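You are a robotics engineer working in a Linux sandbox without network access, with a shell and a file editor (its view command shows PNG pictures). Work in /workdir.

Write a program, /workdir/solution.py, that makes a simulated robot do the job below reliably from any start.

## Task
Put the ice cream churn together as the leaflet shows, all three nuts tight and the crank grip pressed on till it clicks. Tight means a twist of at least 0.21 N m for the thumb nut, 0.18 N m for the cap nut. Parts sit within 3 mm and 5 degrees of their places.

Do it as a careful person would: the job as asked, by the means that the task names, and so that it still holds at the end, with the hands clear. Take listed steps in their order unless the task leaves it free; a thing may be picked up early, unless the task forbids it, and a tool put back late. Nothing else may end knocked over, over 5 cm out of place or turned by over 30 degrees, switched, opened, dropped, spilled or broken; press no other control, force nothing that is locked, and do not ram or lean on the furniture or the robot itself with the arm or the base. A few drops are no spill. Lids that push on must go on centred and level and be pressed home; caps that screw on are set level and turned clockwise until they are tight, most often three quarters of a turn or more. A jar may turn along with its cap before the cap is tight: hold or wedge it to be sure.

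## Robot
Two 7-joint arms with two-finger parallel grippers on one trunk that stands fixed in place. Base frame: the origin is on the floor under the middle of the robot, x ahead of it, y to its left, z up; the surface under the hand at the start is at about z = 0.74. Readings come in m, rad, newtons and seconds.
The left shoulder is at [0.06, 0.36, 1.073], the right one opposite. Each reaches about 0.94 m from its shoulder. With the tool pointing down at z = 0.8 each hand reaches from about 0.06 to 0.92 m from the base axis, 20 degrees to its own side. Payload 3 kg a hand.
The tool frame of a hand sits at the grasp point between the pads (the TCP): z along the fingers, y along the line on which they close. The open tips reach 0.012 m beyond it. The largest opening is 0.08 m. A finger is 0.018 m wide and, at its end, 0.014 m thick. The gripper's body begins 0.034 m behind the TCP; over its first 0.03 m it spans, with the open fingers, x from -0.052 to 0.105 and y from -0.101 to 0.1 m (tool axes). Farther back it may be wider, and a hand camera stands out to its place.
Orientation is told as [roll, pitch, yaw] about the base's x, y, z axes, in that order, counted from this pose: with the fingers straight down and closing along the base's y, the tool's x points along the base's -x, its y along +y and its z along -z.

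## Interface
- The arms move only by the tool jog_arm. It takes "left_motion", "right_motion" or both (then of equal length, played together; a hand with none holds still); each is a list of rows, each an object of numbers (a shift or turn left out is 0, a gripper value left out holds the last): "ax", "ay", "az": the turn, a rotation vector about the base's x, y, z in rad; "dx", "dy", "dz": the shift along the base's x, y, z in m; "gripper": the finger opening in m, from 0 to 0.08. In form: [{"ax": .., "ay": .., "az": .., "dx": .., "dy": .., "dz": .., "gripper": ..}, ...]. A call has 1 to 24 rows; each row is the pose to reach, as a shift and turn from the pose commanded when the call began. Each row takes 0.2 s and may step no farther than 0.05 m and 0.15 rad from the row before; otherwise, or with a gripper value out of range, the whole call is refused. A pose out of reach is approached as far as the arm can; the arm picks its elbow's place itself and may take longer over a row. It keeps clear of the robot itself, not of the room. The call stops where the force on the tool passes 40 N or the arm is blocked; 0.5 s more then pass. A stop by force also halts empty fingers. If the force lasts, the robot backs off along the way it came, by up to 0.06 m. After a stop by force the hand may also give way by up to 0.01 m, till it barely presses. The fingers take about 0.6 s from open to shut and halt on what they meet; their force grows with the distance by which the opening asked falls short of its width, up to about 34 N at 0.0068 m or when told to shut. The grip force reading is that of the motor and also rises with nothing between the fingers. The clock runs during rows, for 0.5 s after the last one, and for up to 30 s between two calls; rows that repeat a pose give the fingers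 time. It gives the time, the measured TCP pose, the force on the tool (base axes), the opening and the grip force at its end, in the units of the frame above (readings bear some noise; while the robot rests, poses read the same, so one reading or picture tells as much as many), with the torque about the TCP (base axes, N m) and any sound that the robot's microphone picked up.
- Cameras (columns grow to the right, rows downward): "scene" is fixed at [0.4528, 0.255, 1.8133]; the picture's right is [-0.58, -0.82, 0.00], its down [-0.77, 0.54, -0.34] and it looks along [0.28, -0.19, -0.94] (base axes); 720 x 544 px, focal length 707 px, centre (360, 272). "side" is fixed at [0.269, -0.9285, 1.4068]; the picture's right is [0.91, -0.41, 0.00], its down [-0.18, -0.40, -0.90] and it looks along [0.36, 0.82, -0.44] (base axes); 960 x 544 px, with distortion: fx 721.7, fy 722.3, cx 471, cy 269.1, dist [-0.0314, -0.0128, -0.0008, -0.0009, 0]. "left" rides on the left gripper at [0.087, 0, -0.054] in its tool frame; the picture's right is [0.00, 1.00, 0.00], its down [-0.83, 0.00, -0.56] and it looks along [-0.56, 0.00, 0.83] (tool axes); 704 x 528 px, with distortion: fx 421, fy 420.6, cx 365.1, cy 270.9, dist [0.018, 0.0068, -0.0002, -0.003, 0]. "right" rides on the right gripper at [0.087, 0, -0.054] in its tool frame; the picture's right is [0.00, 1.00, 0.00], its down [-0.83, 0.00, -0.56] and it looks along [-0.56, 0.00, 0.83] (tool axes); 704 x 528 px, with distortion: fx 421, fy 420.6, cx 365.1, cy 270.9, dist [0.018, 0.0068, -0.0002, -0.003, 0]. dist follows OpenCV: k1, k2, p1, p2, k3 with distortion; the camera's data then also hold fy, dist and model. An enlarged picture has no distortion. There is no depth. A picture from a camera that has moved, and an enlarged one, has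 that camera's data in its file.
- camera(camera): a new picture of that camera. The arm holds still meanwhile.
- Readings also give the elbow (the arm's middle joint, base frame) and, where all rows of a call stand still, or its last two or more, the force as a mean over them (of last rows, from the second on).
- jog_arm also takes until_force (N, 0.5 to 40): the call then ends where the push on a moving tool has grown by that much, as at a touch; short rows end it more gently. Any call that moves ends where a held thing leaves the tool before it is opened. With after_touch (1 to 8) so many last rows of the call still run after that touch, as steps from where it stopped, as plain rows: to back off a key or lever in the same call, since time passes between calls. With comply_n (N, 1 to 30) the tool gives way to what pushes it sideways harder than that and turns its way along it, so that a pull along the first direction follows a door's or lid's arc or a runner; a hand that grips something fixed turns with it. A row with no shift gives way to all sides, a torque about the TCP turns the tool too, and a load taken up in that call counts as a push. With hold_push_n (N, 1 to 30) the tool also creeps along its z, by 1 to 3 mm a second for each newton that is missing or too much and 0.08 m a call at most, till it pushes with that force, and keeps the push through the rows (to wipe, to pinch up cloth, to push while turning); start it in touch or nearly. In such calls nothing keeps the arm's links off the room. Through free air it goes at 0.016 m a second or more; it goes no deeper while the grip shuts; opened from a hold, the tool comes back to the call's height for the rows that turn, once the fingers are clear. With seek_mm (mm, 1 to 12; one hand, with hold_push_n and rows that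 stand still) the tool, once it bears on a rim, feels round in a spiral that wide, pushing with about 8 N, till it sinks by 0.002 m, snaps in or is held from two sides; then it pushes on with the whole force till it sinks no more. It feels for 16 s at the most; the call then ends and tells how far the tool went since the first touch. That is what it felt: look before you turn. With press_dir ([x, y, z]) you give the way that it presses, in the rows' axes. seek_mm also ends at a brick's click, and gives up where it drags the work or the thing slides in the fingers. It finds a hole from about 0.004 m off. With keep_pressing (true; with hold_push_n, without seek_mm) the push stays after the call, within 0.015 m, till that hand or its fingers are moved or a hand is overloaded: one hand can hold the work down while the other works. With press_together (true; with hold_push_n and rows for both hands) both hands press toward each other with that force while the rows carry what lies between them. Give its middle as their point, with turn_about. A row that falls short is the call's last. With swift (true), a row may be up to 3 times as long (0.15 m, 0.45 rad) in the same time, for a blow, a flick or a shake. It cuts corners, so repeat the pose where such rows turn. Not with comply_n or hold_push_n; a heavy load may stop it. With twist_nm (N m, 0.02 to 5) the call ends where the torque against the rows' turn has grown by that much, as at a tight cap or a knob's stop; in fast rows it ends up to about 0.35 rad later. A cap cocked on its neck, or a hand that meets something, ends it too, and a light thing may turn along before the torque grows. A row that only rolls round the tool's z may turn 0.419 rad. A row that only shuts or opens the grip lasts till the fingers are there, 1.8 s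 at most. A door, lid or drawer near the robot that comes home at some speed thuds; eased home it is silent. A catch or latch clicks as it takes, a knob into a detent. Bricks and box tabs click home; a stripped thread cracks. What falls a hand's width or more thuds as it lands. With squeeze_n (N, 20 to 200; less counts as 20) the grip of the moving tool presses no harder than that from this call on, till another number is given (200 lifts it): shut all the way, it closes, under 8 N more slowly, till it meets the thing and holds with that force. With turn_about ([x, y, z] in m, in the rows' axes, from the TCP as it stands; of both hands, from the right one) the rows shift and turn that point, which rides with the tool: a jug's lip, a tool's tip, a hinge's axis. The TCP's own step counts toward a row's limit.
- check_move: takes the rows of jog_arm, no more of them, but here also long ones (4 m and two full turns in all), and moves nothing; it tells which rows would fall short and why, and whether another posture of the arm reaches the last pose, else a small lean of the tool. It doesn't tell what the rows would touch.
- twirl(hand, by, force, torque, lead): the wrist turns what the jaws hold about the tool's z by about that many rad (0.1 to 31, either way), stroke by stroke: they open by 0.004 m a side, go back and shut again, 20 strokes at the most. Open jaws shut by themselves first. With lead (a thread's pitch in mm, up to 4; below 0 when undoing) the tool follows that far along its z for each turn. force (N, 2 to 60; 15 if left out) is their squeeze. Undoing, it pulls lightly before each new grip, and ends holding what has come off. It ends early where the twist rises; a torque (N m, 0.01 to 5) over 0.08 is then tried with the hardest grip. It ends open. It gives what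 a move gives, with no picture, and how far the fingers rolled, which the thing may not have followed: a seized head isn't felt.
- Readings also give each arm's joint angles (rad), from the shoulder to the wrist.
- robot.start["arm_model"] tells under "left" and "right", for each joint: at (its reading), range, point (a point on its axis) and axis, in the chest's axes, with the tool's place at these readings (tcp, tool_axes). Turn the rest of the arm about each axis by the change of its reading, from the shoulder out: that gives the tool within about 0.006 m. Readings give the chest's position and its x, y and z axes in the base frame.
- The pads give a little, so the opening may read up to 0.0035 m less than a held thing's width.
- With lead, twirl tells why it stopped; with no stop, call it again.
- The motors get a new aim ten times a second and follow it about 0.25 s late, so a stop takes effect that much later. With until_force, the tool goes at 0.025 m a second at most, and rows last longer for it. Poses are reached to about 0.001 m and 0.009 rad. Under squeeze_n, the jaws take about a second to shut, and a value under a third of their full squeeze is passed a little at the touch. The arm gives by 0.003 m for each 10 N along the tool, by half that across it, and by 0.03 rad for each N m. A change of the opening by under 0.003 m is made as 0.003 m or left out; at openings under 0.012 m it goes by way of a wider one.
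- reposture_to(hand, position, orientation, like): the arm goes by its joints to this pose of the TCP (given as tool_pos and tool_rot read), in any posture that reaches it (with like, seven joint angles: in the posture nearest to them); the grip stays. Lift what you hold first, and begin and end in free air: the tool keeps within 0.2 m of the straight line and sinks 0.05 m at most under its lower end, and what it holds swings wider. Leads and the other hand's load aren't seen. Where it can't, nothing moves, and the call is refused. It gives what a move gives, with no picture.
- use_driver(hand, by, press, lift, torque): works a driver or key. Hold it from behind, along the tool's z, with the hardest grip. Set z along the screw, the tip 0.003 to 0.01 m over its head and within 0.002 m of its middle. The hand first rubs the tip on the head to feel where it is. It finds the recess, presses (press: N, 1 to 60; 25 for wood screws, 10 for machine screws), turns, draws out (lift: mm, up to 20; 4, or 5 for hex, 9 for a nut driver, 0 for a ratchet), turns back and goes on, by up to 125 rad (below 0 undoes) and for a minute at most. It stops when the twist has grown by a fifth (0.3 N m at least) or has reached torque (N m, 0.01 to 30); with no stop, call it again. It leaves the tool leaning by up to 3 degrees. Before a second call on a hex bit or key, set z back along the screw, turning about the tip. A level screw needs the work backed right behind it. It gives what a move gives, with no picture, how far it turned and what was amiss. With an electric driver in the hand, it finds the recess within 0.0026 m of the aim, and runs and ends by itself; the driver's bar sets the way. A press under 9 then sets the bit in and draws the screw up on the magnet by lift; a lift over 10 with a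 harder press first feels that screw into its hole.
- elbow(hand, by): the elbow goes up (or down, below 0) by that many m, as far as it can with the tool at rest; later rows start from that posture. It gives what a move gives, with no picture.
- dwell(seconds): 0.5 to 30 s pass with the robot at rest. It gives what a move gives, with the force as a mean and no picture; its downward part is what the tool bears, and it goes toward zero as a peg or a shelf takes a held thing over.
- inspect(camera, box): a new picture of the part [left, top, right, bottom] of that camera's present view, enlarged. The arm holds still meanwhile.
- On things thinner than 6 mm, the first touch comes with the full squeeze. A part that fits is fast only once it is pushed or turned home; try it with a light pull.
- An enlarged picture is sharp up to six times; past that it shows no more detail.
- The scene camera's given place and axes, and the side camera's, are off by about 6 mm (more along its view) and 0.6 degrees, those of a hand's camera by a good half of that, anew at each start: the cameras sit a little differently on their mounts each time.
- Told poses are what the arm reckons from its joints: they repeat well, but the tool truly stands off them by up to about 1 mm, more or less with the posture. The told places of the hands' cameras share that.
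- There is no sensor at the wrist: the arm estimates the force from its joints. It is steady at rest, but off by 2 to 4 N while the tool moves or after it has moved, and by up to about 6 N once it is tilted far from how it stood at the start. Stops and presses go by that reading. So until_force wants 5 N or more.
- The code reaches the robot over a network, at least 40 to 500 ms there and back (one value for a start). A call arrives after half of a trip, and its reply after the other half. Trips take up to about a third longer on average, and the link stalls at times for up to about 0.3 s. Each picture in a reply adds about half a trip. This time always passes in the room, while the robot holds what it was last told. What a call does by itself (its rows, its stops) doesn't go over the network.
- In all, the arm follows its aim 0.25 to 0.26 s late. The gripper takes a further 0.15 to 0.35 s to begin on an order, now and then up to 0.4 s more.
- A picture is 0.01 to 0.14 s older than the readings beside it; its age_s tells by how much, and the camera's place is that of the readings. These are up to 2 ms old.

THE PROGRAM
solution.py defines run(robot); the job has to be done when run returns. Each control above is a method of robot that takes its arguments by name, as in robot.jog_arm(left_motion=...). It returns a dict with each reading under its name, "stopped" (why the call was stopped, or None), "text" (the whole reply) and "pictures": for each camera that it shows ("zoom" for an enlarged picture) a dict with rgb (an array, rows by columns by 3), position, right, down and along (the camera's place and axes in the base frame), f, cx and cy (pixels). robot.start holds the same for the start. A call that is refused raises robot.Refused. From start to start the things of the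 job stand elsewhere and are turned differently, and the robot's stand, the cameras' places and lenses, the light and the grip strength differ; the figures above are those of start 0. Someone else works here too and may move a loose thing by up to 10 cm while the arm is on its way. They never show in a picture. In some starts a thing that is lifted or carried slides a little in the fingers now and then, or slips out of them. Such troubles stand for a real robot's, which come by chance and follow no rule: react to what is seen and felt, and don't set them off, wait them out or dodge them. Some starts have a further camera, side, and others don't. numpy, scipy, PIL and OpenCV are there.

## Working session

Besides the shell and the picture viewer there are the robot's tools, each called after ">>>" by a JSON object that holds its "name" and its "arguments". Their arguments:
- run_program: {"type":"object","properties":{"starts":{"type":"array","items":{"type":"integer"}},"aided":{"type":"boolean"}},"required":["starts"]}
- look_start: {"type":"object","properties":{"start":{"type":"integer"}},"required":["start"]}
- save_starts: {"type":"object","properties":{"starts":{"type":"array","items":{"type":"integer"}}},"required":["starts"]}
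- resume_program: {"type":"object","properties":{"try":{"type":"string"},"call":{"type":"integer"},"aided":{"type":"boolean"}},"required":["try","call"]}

Start 0 reads:
time: 0.0
left_tool_pos: [0.4598, 0.2313, 1.0354]
left_tool_rot: [0.0, 0.0, 0.0]
left_wrist_force: [0.0, 0.0, 0.0]
left_wrist_torque: [0.0, 0.0, 0.0]
left_opening: 0.08
left_gripper_force: 0.0
left_joint angles: [0.154, -0.347, 0.154, 2.532, 0.065, 0.953, 0.262]
left_elbow: [0.0282, 0.352, 1.3979]
right_tool_pos: [0.6511, -0.1936, 1.055]
right_tool_rot: [0.0, 0.0, 0.0]
right_wrist_force: [0.0, 0.0, 0.0]
right_wrist_torque: [0.0, 0.0, 0.0]
right_opening: 0.08
right_gripper_force: 0.1
right_joint angles: [0.199, 0.211, 0.082, 1.836, -0.019, 1.094, 0.288]
right_elbow: [0.2031, -0.3249, 1.365]
chest position: [0.0, -0.0001, 1.073]
chest axes: [[1.0, 0.0, 0.0], [0.0, 1.0, 0.0], [0.0, 0.0, 1.0]]
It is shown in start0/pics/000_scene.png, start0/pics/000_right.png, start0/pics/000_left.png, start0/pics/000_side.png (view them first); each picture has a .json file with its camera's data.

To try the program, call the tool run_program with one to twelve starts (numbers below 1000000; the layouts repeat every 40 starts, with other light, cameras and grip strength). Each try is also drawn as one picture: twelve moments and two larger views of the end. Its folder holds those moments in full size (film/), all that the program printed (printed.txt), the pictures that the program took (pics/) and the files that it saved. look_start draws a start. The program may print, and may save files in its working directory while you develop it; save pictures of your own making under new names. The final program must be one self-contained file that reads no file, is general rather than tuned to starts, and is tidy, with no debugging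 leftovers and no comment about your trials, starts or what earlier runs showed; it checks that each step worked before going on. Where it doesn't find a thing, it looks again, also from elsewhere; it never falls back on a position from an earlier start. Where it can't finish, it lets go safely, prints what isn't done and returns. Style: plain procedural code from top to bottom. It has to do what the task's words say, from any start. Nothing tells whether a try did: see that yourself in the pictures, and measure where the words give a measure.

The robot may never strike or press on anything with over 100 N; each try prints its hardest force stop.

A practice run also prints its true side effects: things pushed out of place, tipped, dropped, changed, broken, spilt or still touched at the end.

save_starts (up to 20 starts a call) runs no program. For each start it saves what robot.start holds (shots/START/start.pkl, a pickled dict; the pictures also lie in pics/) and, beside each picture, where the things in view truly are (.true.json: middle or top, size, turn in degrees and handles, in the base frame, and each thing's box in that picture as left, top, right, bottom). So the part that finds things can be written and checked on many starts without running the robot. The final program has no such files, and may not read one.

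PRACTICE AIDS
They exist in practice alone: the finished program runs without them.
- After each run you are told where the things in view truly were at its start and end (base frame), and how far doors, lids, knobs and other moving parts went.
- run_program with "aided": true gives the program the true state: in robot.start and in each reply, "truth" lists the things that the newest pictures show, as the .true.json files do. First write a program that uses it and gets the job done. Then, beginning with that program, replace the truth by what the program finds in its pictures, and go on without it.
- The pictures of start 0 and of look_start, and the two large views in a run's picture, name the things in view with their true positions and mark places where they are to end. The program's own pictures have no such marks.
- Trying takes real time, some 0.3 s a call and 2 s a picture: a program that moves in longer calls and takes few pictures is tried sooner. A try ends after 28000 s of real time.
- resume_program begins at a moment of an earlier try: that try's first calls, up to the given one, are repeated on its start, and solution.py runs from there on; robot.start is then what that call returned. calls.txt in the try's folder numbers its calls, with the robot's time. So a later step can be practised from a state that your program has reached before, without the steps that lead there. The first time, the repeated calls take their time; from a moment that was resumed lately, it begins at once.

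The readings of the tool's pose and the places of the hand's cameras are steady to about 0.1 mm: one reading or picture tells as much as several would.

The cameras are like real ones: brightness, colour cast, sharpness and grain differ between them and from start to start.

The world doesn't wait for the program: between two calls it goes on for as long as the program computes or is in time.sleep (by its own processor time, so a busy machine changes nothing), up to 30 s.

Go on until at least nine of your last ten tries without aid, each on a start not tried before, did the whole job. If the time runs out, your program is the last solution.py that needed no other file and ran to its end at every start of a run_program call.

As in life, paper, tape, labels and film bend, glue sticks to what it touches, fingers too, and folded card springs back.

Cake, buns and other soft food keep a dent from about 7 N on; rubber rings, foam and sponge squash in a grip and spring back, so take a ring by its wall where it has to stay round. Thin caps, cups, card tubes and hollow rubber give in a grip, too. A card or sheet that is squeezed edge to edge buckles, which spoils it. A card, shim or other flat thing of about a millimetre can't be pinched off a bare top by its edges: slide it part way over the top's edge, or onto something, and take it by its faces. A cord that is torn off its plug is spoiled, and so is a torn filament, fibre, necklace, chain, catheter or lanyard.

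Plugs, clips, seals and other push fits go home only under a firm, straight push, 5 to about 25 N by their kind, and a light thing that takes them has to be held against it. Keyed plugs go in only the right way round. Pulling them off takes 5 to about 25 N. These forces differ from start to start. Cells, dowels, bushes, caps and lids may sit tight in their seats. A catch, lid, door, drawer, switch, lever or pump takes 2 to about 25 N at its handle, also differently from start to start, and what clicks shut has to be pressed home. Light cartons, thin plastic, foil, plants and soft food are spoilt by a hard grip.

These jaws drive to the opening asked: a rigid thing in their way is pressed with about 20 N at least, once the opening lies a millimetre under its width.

```bash
cd /workdir; ls -laR . | head -60; nproc; free -g; python3 -c "import cv2, scipy, numpy; print(cv2.__version__, scipy.__version__, numpy.__version__)"; python3 --version
```

```text
.:
total 16
drwxr-xr-x  4 agent agent 4096 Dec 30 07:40 .
drwxr-xr-x 22 root  root  4096 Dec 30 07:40 ..
drwxr-xr-x  2 agent agent 4096 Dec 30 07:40 pics
drwxr-xr-x  3 agent agent 4096 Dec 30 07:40 start0

./pics:
total 8
drwxr-xr-x 2 agent agent 4096 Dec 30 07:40 .
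drwxr-xr-x 4 agent agent 4096 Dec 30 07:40 ..

./start0:
total 12
drwxr-xr-x 3 agent agent 4096 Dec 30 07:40 .
drwxr-xr-x 4 agent agent 4096 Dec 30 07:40 ..
drwxr-xr-x 2 agent agent 4096 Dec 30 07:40 pics

./start0/pics:
total 2300
drwxr-xr-x 2 agent agent   4096 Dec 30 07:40 .
drwxr-xr-x 3 agent agent   4096 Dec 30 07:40 ..
-rw-r--r-- 1 agent agent    273 Jan  1  1970 000_left.json
-rw-r--r-- 1 agent agent 502149 Jan  1  1970 000_left.png
-rw-r--r-- 1 agent agent    274 Jan  1  1970 000_right.json
-rw-r--r-- 1 agent agent 503893 Jan  1  1970 000_right.png
-rw-r--r-- 1 agent agent    198 Jan  1  1970 000_scene.json
-rw-r--r-- 1 agent agent 642744 Jan  1  1970 000_scene.png
-rw-r--r-- 1 agent agent    279 Jan  1  1970 000_side.json
-rw-r--r-- 1 agent agent 673313 Jan  1  1970 000_side.png
2
               total        used        free      shared  buff/cache   available
Mem:               3           0           3           0           0           3
Swap:              0           0           0
4.12.0 1.16.1 2.3.5
Python 3.13.15
```

View /workdir/start0/pics/000_scene.png

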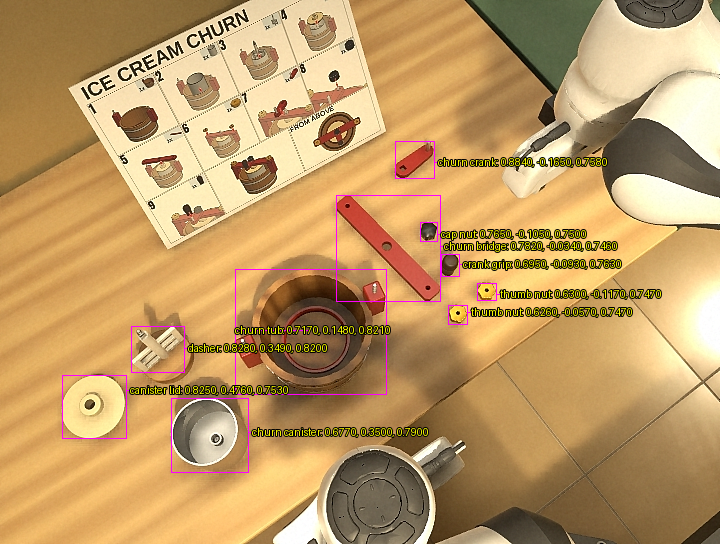

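View /workdir/start0/pics/000_side.png

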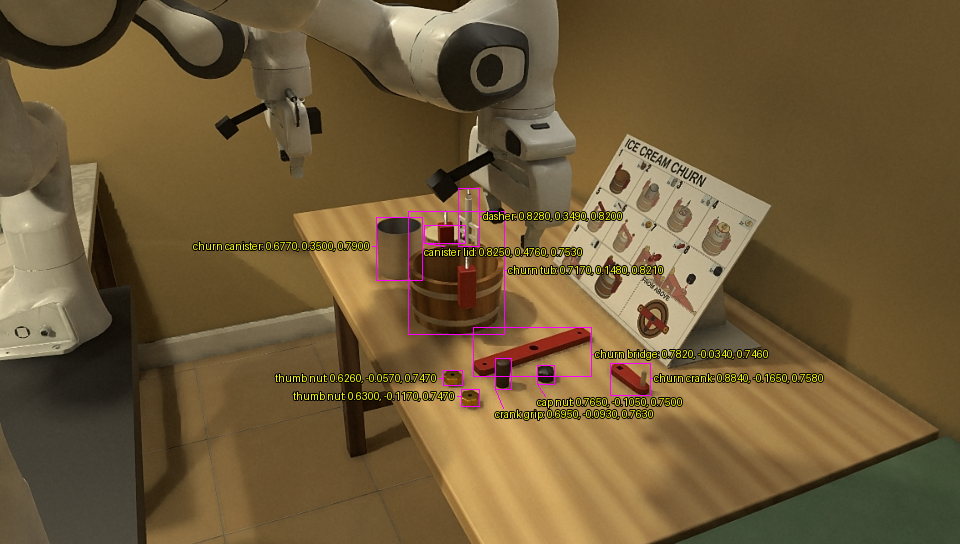

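View /workdir/start0/pics/000_left.png

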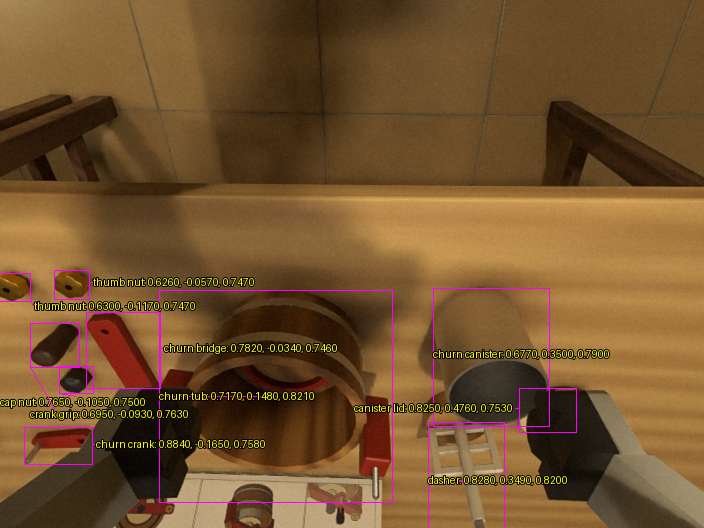

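View /workdir/start0/pics/000_right.png

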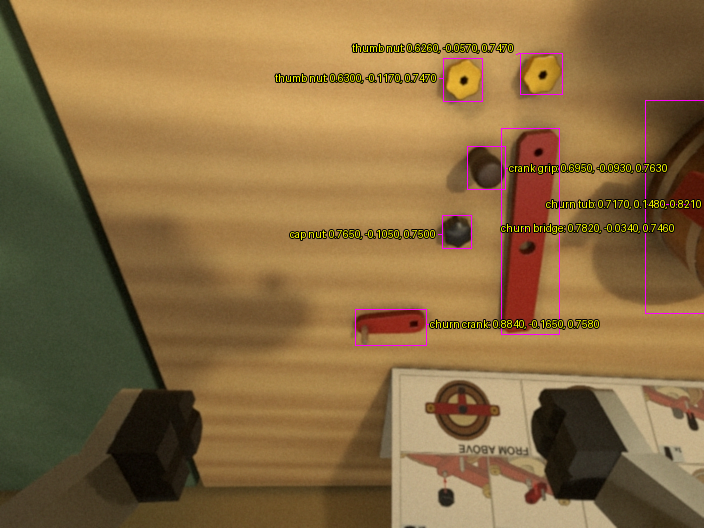

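>>> {"name": "save_starts", "arguments": {"starts": [0,1,2,3,4,5,6,7,8,9,10,11,12,13,14,15,16,17,18,19]}}

```text
shots/0: start.pkl, pics/000_scene.true.json, pics/000_right.true.json, pics/000_left.true.json, pics/000_side.true.json
shots/1: start.pkl, pics/000_scene.true.json, pics/000_right.true.json, pics/000_left.true.json, pics/000_side.true.json
shots/2: start.pkl, pics/000_scene.true.json, pics/000_right.true.json, pics/000_left.true.json, pics/000_side.true.json
shots/3: start.pkl, pics/000_scene.true.json, pics/000_right.true.json, pics/000_left.true.json, pics/000_side.true.json
shots/4: start.pkl, pics/000_scene.true.json, pics/000_right.true.json, pics/000_left.true.json, pics/000_side.true.json
shots/5: start.pkl, pics/000_scene.true.json, pics/000_right.true.json, pics/000_left.true.json, pics/000_side.true.json
shots/6: start.pkl, pics/000_scene.true.json, pics/000_right.true.json, pics/000_left.true.json, pics/000_side.true.json
shots/7: start.pkl, pics/000_scene.true.json, pics/000_right.true.json, pics/000_left.true.json, pics/000_side.true.json
shots/8: start.pkl, pics/000_scene.true.json, pics/000_right.true.json, pics/000_left.true.json, pics/000_side.true.json
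shots/9: start.pkl, pics/000_scene.true.json, pics/000_right.true.json, pics/000_left.true.json, pics/000_side.true.json
shots/10: start.pkl, pics/000_scene.true.json, pics/000_right.true.json, pics/000_left.true.json, pics/000_side.true.json
shots/11: start.pkl, pics/000_scene.true.json, pics/000_right.true.json, pics/000_left.true.json, pics/000_side.true.json
shots/12: start.pkl, pics/000_scene.true.json, pics/000_right.true.json, pics/000_left.true.json, pics/000_side.true.json
shots/13: start.pkl, pics/000_scene.true.json, pics/000_right.true.json, pics/000_left.true.json, pics/000_side.true.json
shots/14: start.pkl, pics/000_scene.true.json, pics/000_right.true.json, pics/000_left.true.json, pics/000_side.true.json
shots/15: start.pkl, pics/000_scene.true.json, pics/000_right.true.json, pics/000_left.true.json, pics/000_side.true.json
shots/16: start.pkl, pics/000_scene.true.json, pics/000_right.true.json, pics/000_left.true.json, pics/000_side.true.json
shots/17: start.pkl, pics/000_scene.true.json, pics/000_right.true.json, pics/000_left.true.json, pics/000_side.true.json
shots/18: start.pkl, pics/000_scene.true.json, pics/000_right.true.json, pics/000_left.true.json, pics/000_side.true.json
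shots/19: start.pkl, pics/000_scene.true.json, pics/000_right.true.json, pics/000_left.true.json, pics/000_side.true.json
```

```bash
cd /workdir; cat start0/pics/*.json; cat > solution.py <<'EOF'
import numpy as np
def run(robot):
    print({k:(v if k not in('pictures',) else list(v)) for k,v in robot.start.items()})
    r=robot.inspect(camera="scene", box=[60,0,400,256])
    print(r['text'])
    for box in ([70,60,200,170],[170,10,300,120],[250,0,380,100],[100,130,230,250],[220,60,390,200]):
        robot.inspect(camera="scene", box=box)
    robot.inspect(camera="side", box=[540,120,790,380])
    robot.inspect(camera="side", box=[360,170,540,340])
    robot.inspect(camera="side", box=[430,310,670,420])
    robot.inspect(camera="scene", box=[50,290,260,480])
    robot.inspect(camera="scene", box=[220,250,400,410])
    robot.inspect(camera="scene", box=[320,130,520,330])
EOF
```

```text
{"position": [0.3732, 0.2312, 1.0888], "right": [-0.0014, 1.0, -0.0002], "down": [0.8261, 0.0014, 0.5635], "along": [0.5635, 0.0007, -0.8262], "f": 421.0, "cx": 365.1, "cy": 270.9, "fy": 420.6, "dist": [0.018, 0.0068, -0.0002, -0.003, 0], "model": "radial", "age_s": 0.033}{"position": [0.5641, -0.1935, 1.1084], "right": [-0.0007, 1.0, -0.0002], "down": [0.8261, 0.0006, 0.5636], "along": [0.5636, 0.0002, -0.8261], "f": 421.0, "cx": 365.1, "cy": 270.9, "fy": 420.6, "dist": [0.018, 0.0068, -0.0002, -0.003, 0], "model": "radial", "age_s": 0.052}{"position": [0.4528, 0.255, 1.8133], "right": [-0.5754, -0.8179, 0.0], "down": [-0.7702, 0.5418, -0.3365], "along": [0.2752, -0.1936, -0.9417], "f": 707.1, "cx": 360.0, "cy": 272.0, "age_s": 0.047}{"position": [0.269, -0.9285, 1.4068], "right": [0.9141, -0.4055, 0.0], "down": [-0.1795, -0.4046, -0.8967], "along": [0.3636, 0.8197, -0.4426], "f": 721.7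, "cx": 471.0, "cy": 269.1, "fy": 722.3, "dist": [-0.0314, -0.0128, -0.0008, -0.0009, 0], "model": "radial", "age_s": 0.056}
```

>>> {"name": "run_program", "arguments": {"starts": [0], "aided": true}}

```text
start 0: the program ran to its end; ended at 5 s after 12 calls; force stops 0; side effects: none; picture: runs/002_start0/film.png
truly, at the start (base frame, m): churn tub middle [0.717, 0.148, 0.821], turned -101.0 degrees; churn canister middle [0.677, 0.35, 0.79], turned -85.0 degrees; dasher middle [0.828, 0.349, 0.82], turned -81.0 degrees; canister lid middle [0.825, 0.476, 0.753], turned -75.0 degrees; churn bridge middle [0.782, -0.034, 0.746], turned 7.0 degrees; churn crank middle [0.884, -0.165, 0.758], turned -85.0 degrees; thumb nut middle [0.63, -0.117, 0.747], turned -95.0 degrees; thumb nut middle [0.626, -0.057, 0.747], turned -111.0 degrees; cap nut middle [0.765, -0.105, 0.75], turned -81.0 degrees; crank grip middle [0.695, -0.093, 0.763], turned -89.0 degrees
truly, at the end (base frame, m): churn tub middle [0.717, 0.148, 0.821], turned -101.0 degrees; churn canister middle [0.677, 0.35, 0.79], turned -85.0 degrees; dasher middle [0.828, 0.349, 0.82], turned -81.0 degrees; canister lid middle [0.825, 0.476, 0.753], turned -75.0 degrees; churn bridge middle [0.782, -0.034, 0.746], turned 7.0 degrees; churn crank middle [0.884, -0.165, 0.758], turned -85.0 degrees; thumb nut middle [0.63, -0.117, 0.747], turned -95.0 degrees; thumb nut middle [0.626, -0.057, 0.747], turned -111.0 degrees; cap nut middle [0.765, -0.105, 0.75], turned -81.0 degrees; crank grip middle [0.695, -0.093, 0.763], turned -89.0 degrees
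re': [0.782, -0.034, 0.746], 'size': [0.224, 0.032, 0.012], 'yaw': 7.0, 'tilt': 0, 'foot_top_z': [0.74, 0.752]}, {'name': 'churn crank', 'centre': [0.884, -0.165, 0.758], 'size': [0.08, 0.028, 0.037], 'yaw': -85.0, 'tilt': 0, 'foot_top_z': [0.74, 0.777]}, {'name': 'thumb nut', 'centre': [0.63, -0.117, 0.747], 'size': [0.028, 0.028, 0.015], 'yaw': -95.0, 'tilt': 0, 'foot_top_z': [0.74, 0.755]}, {'name': 'thumb nut', 'centre': [0.626, -0.057, 0.747], 'size': [0.028, 0.028, 0.015], 'yaw': -111.0, 'tilt': 0, 'foot_top_z': [0.74, 0.755]}, {'name': 'cap nut', 'centre': [0.765, -0.105, 0.75], 'size': [0.027, 0.027, 0.021], 'yaw': -81.0, 'tilt': 0, 'foot_top_z': [0.74, 0.761]}, {'name': 'crank grip', 'centre': [0.695, -0.093, 0.763], 'size': [0.026, 0.026, 0.046], 'yaw': -89.0, 'tilt': 0, 'foot_top_z': [0.74, 0.786]}], 'pictures': ['scene', 'right', 'left', 'side'], 'arm_model': {'left': {'at': [0.15394, -0.34697, 0.15341, 2.53282, 0.06388, 0.95278, 0.26128], 'range': [[-2.86234, 2.86234], [-1.72788, 1.72788], [-2.86234, 2.86234], [0.10472, 3.03687], [-2.86234, 2.86234], [-0.57596, 3.12414], [-3.64774, 2.07694]], 'point': [[0.06, 0.36, 0.0], [0.06, 0.36, 0.0], [-0.0462, 0.3765, 0.2972], [0.0277, 0.3523, 0.3249], [0.3748, 0.254, 0.1695], [0.3748, 0.254, 0.1695], [0.4598, 0.2313, 0.0625]], 'axis': [[0.0, 0.0, -1.0], [0.1533, 0.9882, 0.0], [0.336, -0.0521, -0.9404], [0.2934, 0.9546, 0.0519], [-0.7874, 0.2105, 0.5794], [0.2582, 0.9661, -0.0001], [0.0, 0.0001, 1.0]], 'slides': [False, False, False, False, False, False, False], 'tcp': [0.4598, 0.2313, -0.0375], 'tool_axes': [[-1.0, -0.0001, 0.0], [-0.0001, 1.0, -0.0001], [0.0, -0.0001, -1.0]]}, 'right': {'at': [0.19809, 0.21171, 0.08168, 1.83609, -0.01955, 1.09415, 0.28746], 'range': [[-2.86234, 2.86234], [-1.72788, 1.72788], [-2.86234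, 2.86234], [0.10472, 3.03687], [-2.86234, 2.86234], [-0.57596, 3.12414], [-3.64774, 2.07694]], 'point': [[0.06, -0.36, 0.0], [0.06, -0.36, 0.0], [0.1251, -0.3469, 0.3089], [0.2026, -0.3245, 0.2917], [0.5667, -0.2188, 0.1889], [0.5667, -0.2188, 0.1889], [0.6511, -0.1939, 0.0819]], 'axis': [[0.0, 0.0, 1.0], [-0.1969, 0.9804, 0.0], [0.2061, 0.0414, 0.9777], [-0.2743, 0.9615, 0.0171], [0.8524, 0.2514, -0.4585], [-0.283, 0.9591, -0.0002], [0.0003, -0.0001, -1.0]], 'slides': [False, False, False, False, False, False, False], 'tcp': [0.6511, -0.1939, -0.0181], 'tool_axes': [[-1.0, 0.0005, -0.0003], [0.0005, 1.0, -0.0001], [0.0003, -0.0001, -1.0]]}}}
2.12 times; it has an f, cx and cy of its own
```

```bash
cd /workdir; ls -R runs shots/0; cat runs/002_start0/printed.txt | head -c 5000; echo; cat runs/002_start0/calls.txt; cat shots/0/pics/000_scene.true.json
```

```text
runs:
002_start0

runs/002_start0:
calls.txt
film
film.png
pics
printed.txt
solution.py

runs/002_start0/film:
00_0s.png
01_0s.png
02_0s.png
03_0s.png
04_0s.png
05_0s.png
06_5s.png
07_5s.png
08_5s.png
09_5s.png
10_5s.png
11_5s.png

runs/002_start0/pics:
000_left.json
000_left.png
000_right.json
000_right.png
000_scene.json
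000_scene.png
000_side.json
000_side.png
001_zoom.json
001_zoom.png
002_zoom.json
002_zoom.png
003_zoom.json
003_zoom.png
004_zoom.json
004_zoom.png
005_zoom.json
005_zoom.png
006_zoom.json
006_zoom.png
007_zoom.json
007_zoom.png
008_zoom.json
008_zoom.png
009_zoom.json
009_zoom.png
010_zoom.json
010_zoom.png
011_zoom.json
011_zoom.png
012_zoom.json
012_zoom.png

shots/0:
pics
start.pkl

shots/0/pics:
000_left.json
000_left.png
000_left.true.json
000_right.json
000_right.png
000_right.true.json
000_scene.json
000_scene.png
000_scene.true.json
000_side.json
000_side.png
000_side.true.json
{'stopped': None, 'text': 'time: 0.0\nleft_tool_pos: [0.4598, 0.2313, 1.0354]\nleft_tool_rot: [0.0, 0.0, 0.0]\nleft_wrist_force: [0.0, 0.0, 0.0]\nleft_wrist_torque: [0.0, 0.0, 0.0]\nleft_opening: 0.08\nleft_gripper_force: 0.0\nleft_joint angles: [0.154, -0.347, 0.154, 2.532, 0.065, 0.953, 0.262]\nleft_elbow: [0.0282, 0.352, 1.3979]\nright_tool_pos: [0.6511, -0.1936, 1.055]\nright_tool_rot: [0.0, 0.0, 0.0]\nright_wrist_force: [0.0, 0.0, 0.0]\nright_wrist_torque: [0.0, 0.0, 0.0]\nright_opening: 0.08\nright_gripper_force: 0.1\nright_joint angles: [0.199, 0.211, 0.082, 1.836, -0.019, 1.094, 0.288]\nright_elbow: [0.2031, -0.3249, 1.365]\nchest position: [0.0, -0.0001, 1.073]\nchest axes: [[1.0, 0.0, 0.0], [0.0, 1.0, 0.0], [0.0, 0.0, 1.0]]', 'time': 0.0, 'left_tool_pos': [0.4598, 0.2313, 1.0354], 'left_tool_rot': [0.0, 0.0, 0.0], 'left_wrist_force': [0.0, 0.0, 0.0], 'left_wrist_torque': [0.0, 0.0, 0.0], 'left_opening': 0.08, 'left_gripper_force': 0.0, 'left_joint angles': [0.154, -0.347, 0.154, 2.532, 0.065, 0.953, 0.262], 'left_elbow': [0.0282, 0.352, 1.3979], 'right_tool_pos': [0.6511, -0.1936, 1.055], 'right_tool_rot': [0.0, 0.0, 0.0], 'right_wrist_force': [0.0, 0.0, 0.0], 'right_wrist_torque':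 [0.0, 0.0, 0.0], 'right_opening': 0.08, 'right_gripper_force': 0.1, 'right_joint angles': [0.199, 0.211, 0.082, 1.836, -0.019, 1.094, 0.288], 'right_elbow': [0.2031, -0.3249, 1.365], 'chest position': [0.0, -0.0001, 1.073], 'chest axes': [[1.0, 0.0, 0.0], [0.0, 1.0, 0.0], [0.0, 0.0, 1.0]], 'truth': [{'name': 'churn tub', 'centre': [0.717, 0.148, 0.821], 'size': [0.216, 0.172, 0.162], 'yaw': -101.0, 'tilt': 0, 'foot_top_z': [0.74, 0.902]}, {'name': 'churn canister', 'centre': [0.677, 0.35, 0.79], 'size': [0.09, 0.09, 0.1], 'yaw': -85.0, 'tilt': 0, 'foot_top_z': [0.74, 0.84]}, {'name': 'dasher', 'centre': [0.828, 0.349, 0.82], 'size': [0.076, 0.014, 0.153], 'yaw': -81.0, 'tilt': 0, 'foot_top_z': [0.744, 0.897]}, {'name': 'canister lid', 'centre': [0.825, 0.476, 0.753], 'size': [0.094, 0.094, 0.025], 'yaw': -75.0, 'tilt': 0, 'foot_top_z': [0.74, 0.765]}, {'name': 'churn bridge', 'centre': [0.782, -0.034, 0.746], 'size': [0.224, 0.032, 0.012], 'yaw': 7.0, 'tilt': 0, 'foot_top_z': [0.74, 0.752]}, {'name': 'churn crank', 'centre': [0.884, -0.165, 0.758], 'size': [0.08, 0.028, 0.037], 'yaw': -85.0, 'tilt': 0, 'foot_top_z': [0.74, 0.777]}, {'name': 'thumb nut', 'centre': [0.63, -0.117, 0.747], 'size': [0.028, 0.028, 0.015], 'yaw': -95.0, 'tilt': 0, 'foot_top_z': [0.74, 0.755]}, {'name': 'thumb nut', 'centre': [0.626, -0.057, 0.747], 'size': [0.028, 0.028, 0.015], 'yaw': -111.0, 'tilt': 0, 'foot_top_z': [0.74, 0.755]}, {'name': 'cap nut', 'centre': [0.765, -0.105, 0.75], 'size': [0.027, 0.027, 0.021], 'yaw': -81.0, 'tilt': 0, 'foot_top_z': [0.74, 0.761]}, {'name': 'crank grip', 'centre': [0.695, -0.093, 0.763], 'size': [0.026, 0.026, 0.046], 'yaw': -89.0, 'tilt': 0, 'foot_top_z': [0.74, 0.786]}], 'pictures': ['scene', 'right', 'left', 'side'], 'arm_model': {'left': {'at': [0.15394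, -0.34697, 0.15341, 2.53282, 0.06388, 0.95278, 0.26128], 'range': [[-2.86234, 2.86234], [-1.72788, 1.72788], [-2.86234, 2.86234], [0.10472, 3.03687], [-2.86234, 2.86234], [-0.57596, 3.12414], [-3.64774, 2.07694]], 'point': [[0.06, 0.36, 0.0], [0.06, 0.36, 0.0], [-0.0462, 0.3765, 0.2972], [0.0277, 0.3523, 0.3249], [0.3748, 0.254, 0.1695], [0.3748, 0.254, 0.1695], [0.4598, 0.2313, 0.0625]], 'axis': [[0.0, 0.0, -1.0], [0.1533, 0.9882, 0.0], [0.336, -0.0521, -0.9404], [0.2934, 0.9546, 0.0519], [-0.7874, 0.2105, 0.5794], [0.2582, 0.9661, -0.0001], [0.0, 0.0001, 1.0]], 'slides': [False, False, False, False, False, False, False], 'tcp': [0.4598, 0.2313, -0.0375], 'tool_axes': [[-1.0, -0.0001, 0.0], [-0.0001, 1.0, -0.0001], [0.0, -0.0001, -1.0]]}, 'right': {'at': [0.19809, 0.21171, 0.08168, 1.83609, -0.01955, 1.09415, 0.28746], 'range': [[-2.86234, 2.86234], [-1.72788, 1.72788], [-2.86234, 2.86234], [0.10472, 3.03687], [-2.86234, 2.86234], [-0.57596, 3.12414], [-3.64774, 2.07694]], 'point': [[0.06, -0.36, 0.0], [0.06, -0.36, 0.0], [0.1251, -0.3469, 0.3089], [0.2026, -0.3245, 0.2917], [0.5667, -0.2188, 0.1889], [0.5667, -0.2188, 0.1889], [0.6511, -0.1939, 0.0819]], 'axis': [[0.0, 0.0, 1.0], [-0.1969, 0.9804, 0.0], [0.2061, 0.0414, 0.9777], [-0.2743, 0.9615, 0.0171], [0.8524, 0.2514, -0.4585], [-0.283, 0.9591, -0.0002], [0.0003, -0.0001, -1.0]], 'slides': [False, False, False, False, False, False, False], 'tcp': [0.6511, -0.1939, -0.0181], 'tool_axes': [[-1.0, 0.0005, -0.0003], [0.0005, 1.0, -0.0001], [0.0003, -0.0001, -1.0]]}}}
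2.12 times; it has an f, cx and cy of its own

1 0.2 s inspect
2 0.6 s inspect
3 1.0 s inspect
4 1.4 s inspect
5 1.9 s inspect
6 2.3 s inspect
7 2.8 s inspect
8 3.2 s inspect
9 3.6 s inspect
10 4.0 s inspect
11 4.5 s inspect
12 4.9 s inspect
{"time_s": 0.0, "things": [{"name": "churn tub", "centre": [0.717, 0.148, 0.821], "size": [0.216, 0.172, 0.162], "yaw": -101.0, "tilt": 0, "foot_top_z": [0.74, 0.902], "box": [235, 269, 386, 394]}, {"name": "churn canister", "centre": [0.677, 0.35, 0.79], "size": [0.09, 0.09, 0.1], "yaw": -85.0, "tilt": 0, "foot_top_z": [0.74, 0.84], "box": [171, 398, 248, 472]}, {"name": "dasher", "centre": [0.828, 0.349, 0.82], "size": [0.076, 0.014, 0.153], "yaw": -81.0, "tilt": 0, "foot_top_z": [0.744, 0.897], "box": [131, 326, 184, 372]}, {"name": "canister lid", "centre": [0.825, 0.476, 0.753], "size": [0.094, 0.094, 0.025], "yaw": -75.0, "tilt": 0, "foot_top_z": [0.74, 0.765], "box": [62, 375, 126, 438]}, {"name": "churn bridge", "centre": [0.782, -0.034, 0.746], "size": [0.224, 0.032, 0.012], "yaw": 7.0, "tilt": 0, "foot_top_z": [0.74, 0.752], "box": [336, 195, 440, 301]}, {"name": "churn crank", "centre": [0.884, -0.165, 0.758], "size": [0.08, 0.028, 0.037], "yaw": -85.0, "tilt": 0, "foot_top_z": [0.74, 0.777], "box": [395, 141, 434, 178]}, {"name": "thumb nut", "centre": [0.63, -0.117, 0.747], "size": [0.028, 0.028, 0.015], "yaw": -95.0, "tilt": 0, "foot_top_z": [0.74, 0.755], "box": [477, 283, 496, 300]}, {"name": "thumb nut", "centre": [0.626, -0.057, 0.747], "size": [0.028, 0.028, 0.015], "yaw": -111.0, "tilt": 0, "foot_top_z": [0.74, 0.755], "box": [448, 305, 467, 324]}, {"name": "cap nut", "centre": [0.765, -0.105, 0.75], "size": [0.027, 0.027, 0.021], "yaw": -81.0, "tilt": 0, "foot_top_z": [0.74, 0.761], "box": [420, 222, 437, 241]},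 {"name": "crank grip", "centre": [0.695, -0.093, 0.763], "size": [0.026, 0.026, 0.046], "yaw": -89.0, "tilt": 0, "foot_top_z": [0.74, 0.786], "box": [441, 254, 459, 276]}]}
```

View /workdir/runs/002_start0/pics/001_zoom.png

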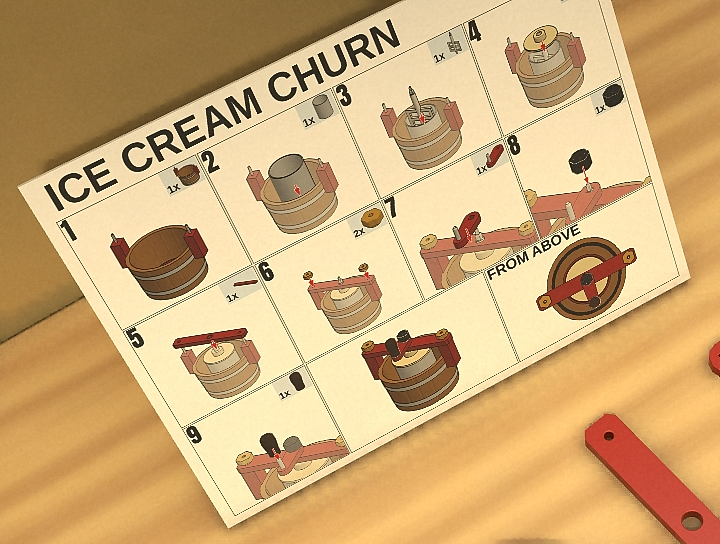

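View /workdir/runs/002_start0/pics/006_zoom.png

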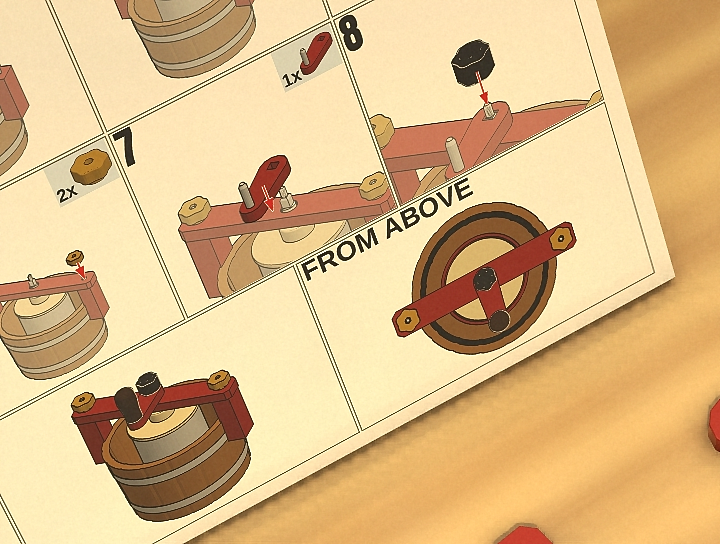

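View /workdir/runs/002_start0/pics/005_zoom.png

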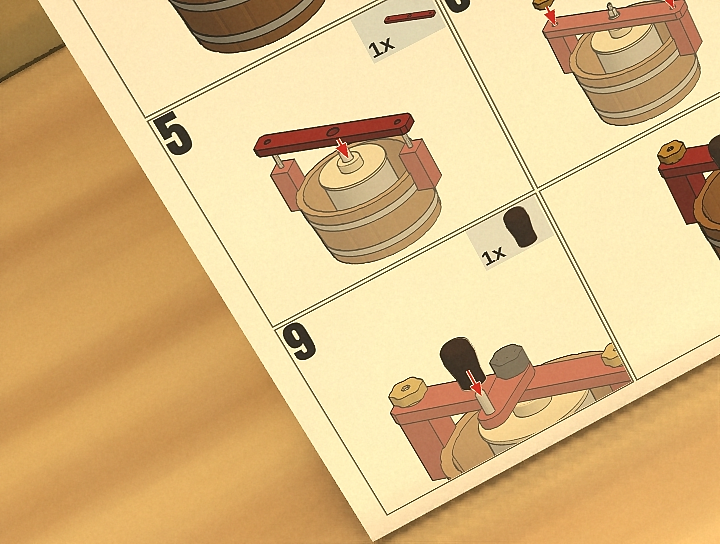

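View /workdir/runs/002_start0/pics/003_zoom.png

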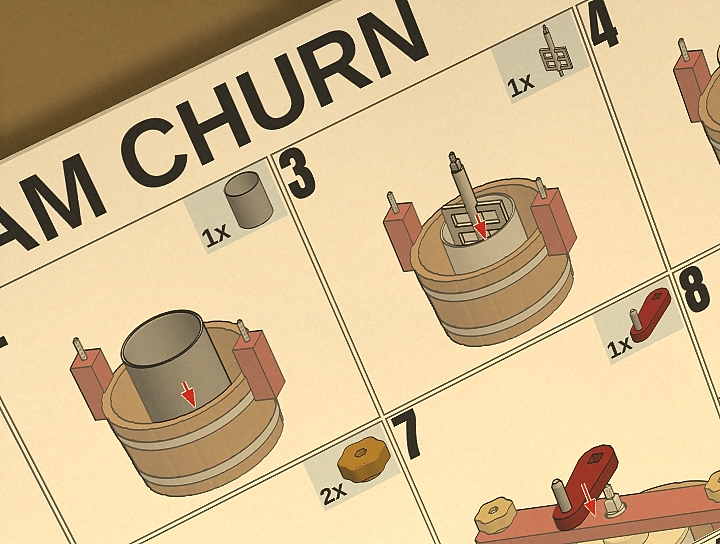

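View /workdir/runs/002_start0/pics/008_zoom.png

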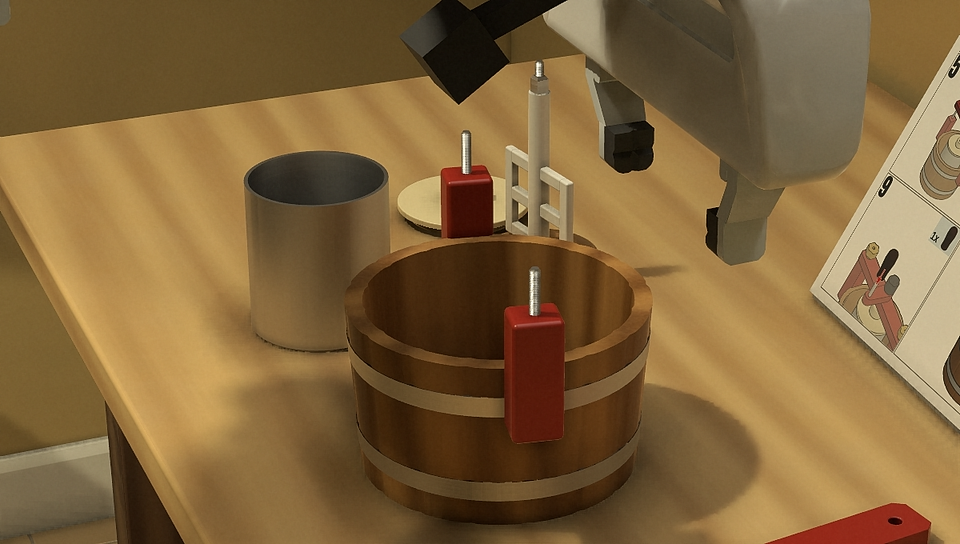

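View /workdir/runs/002_start0/pics/009_zoom.png

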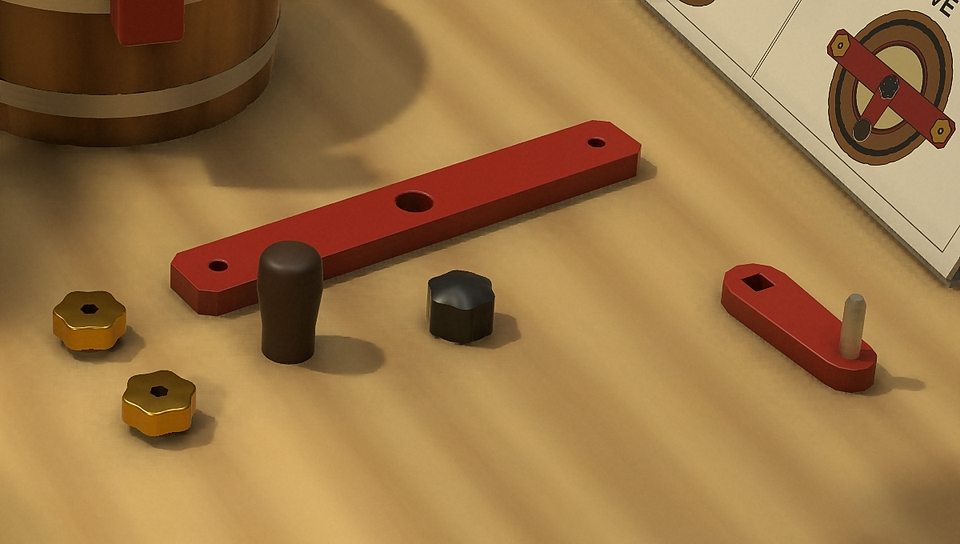

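View /workdir/runs/002_start0/pics/010_zoom.png

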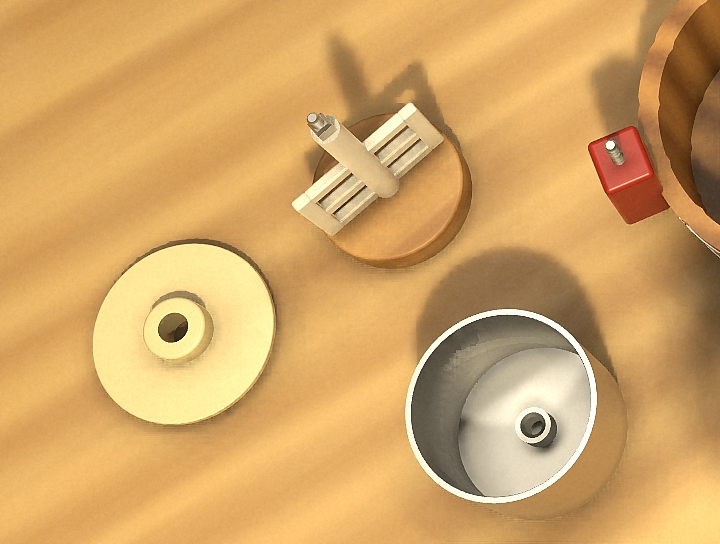

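View /workdir/runs/002_start0/pics/011_zoom.png

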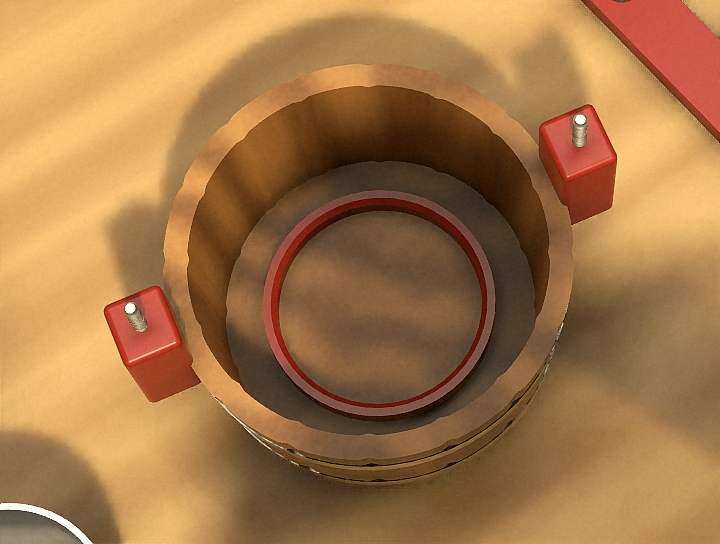

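View /workdir/runs/002_start0/pics/012_zoom.png

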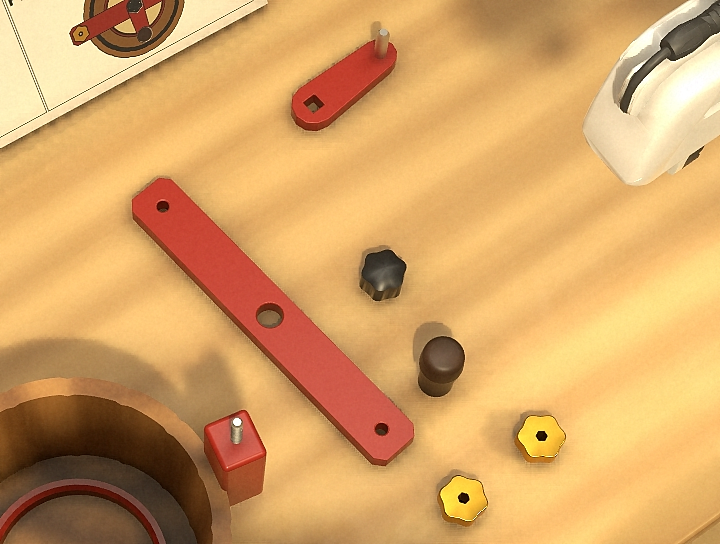

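>>> {"name": "save_starts", "arguments": {"starts": [20,21,22,23]}}

```text
shots/20: start.pkl, pics/000_scene.true.json, pics/000_right.true.json, pics/000_left.true.json, pics/000_side.true.json
shots/21: start.pkl, pics/000_scene.true.json, pics/000_right.true.json, pics/000_left.true.json, pics/000_side.true.json
shots/22: start.pkl, pics/000_scene.true.json, pics/000_right.true.json, pics/000_left.true.json, pics/000_side.true.json
shots/23: start.pkl, pics/000_scene.true.json, pics/000_right.true.json, pics/000_left.true.json, pics/000_side.true.json
```

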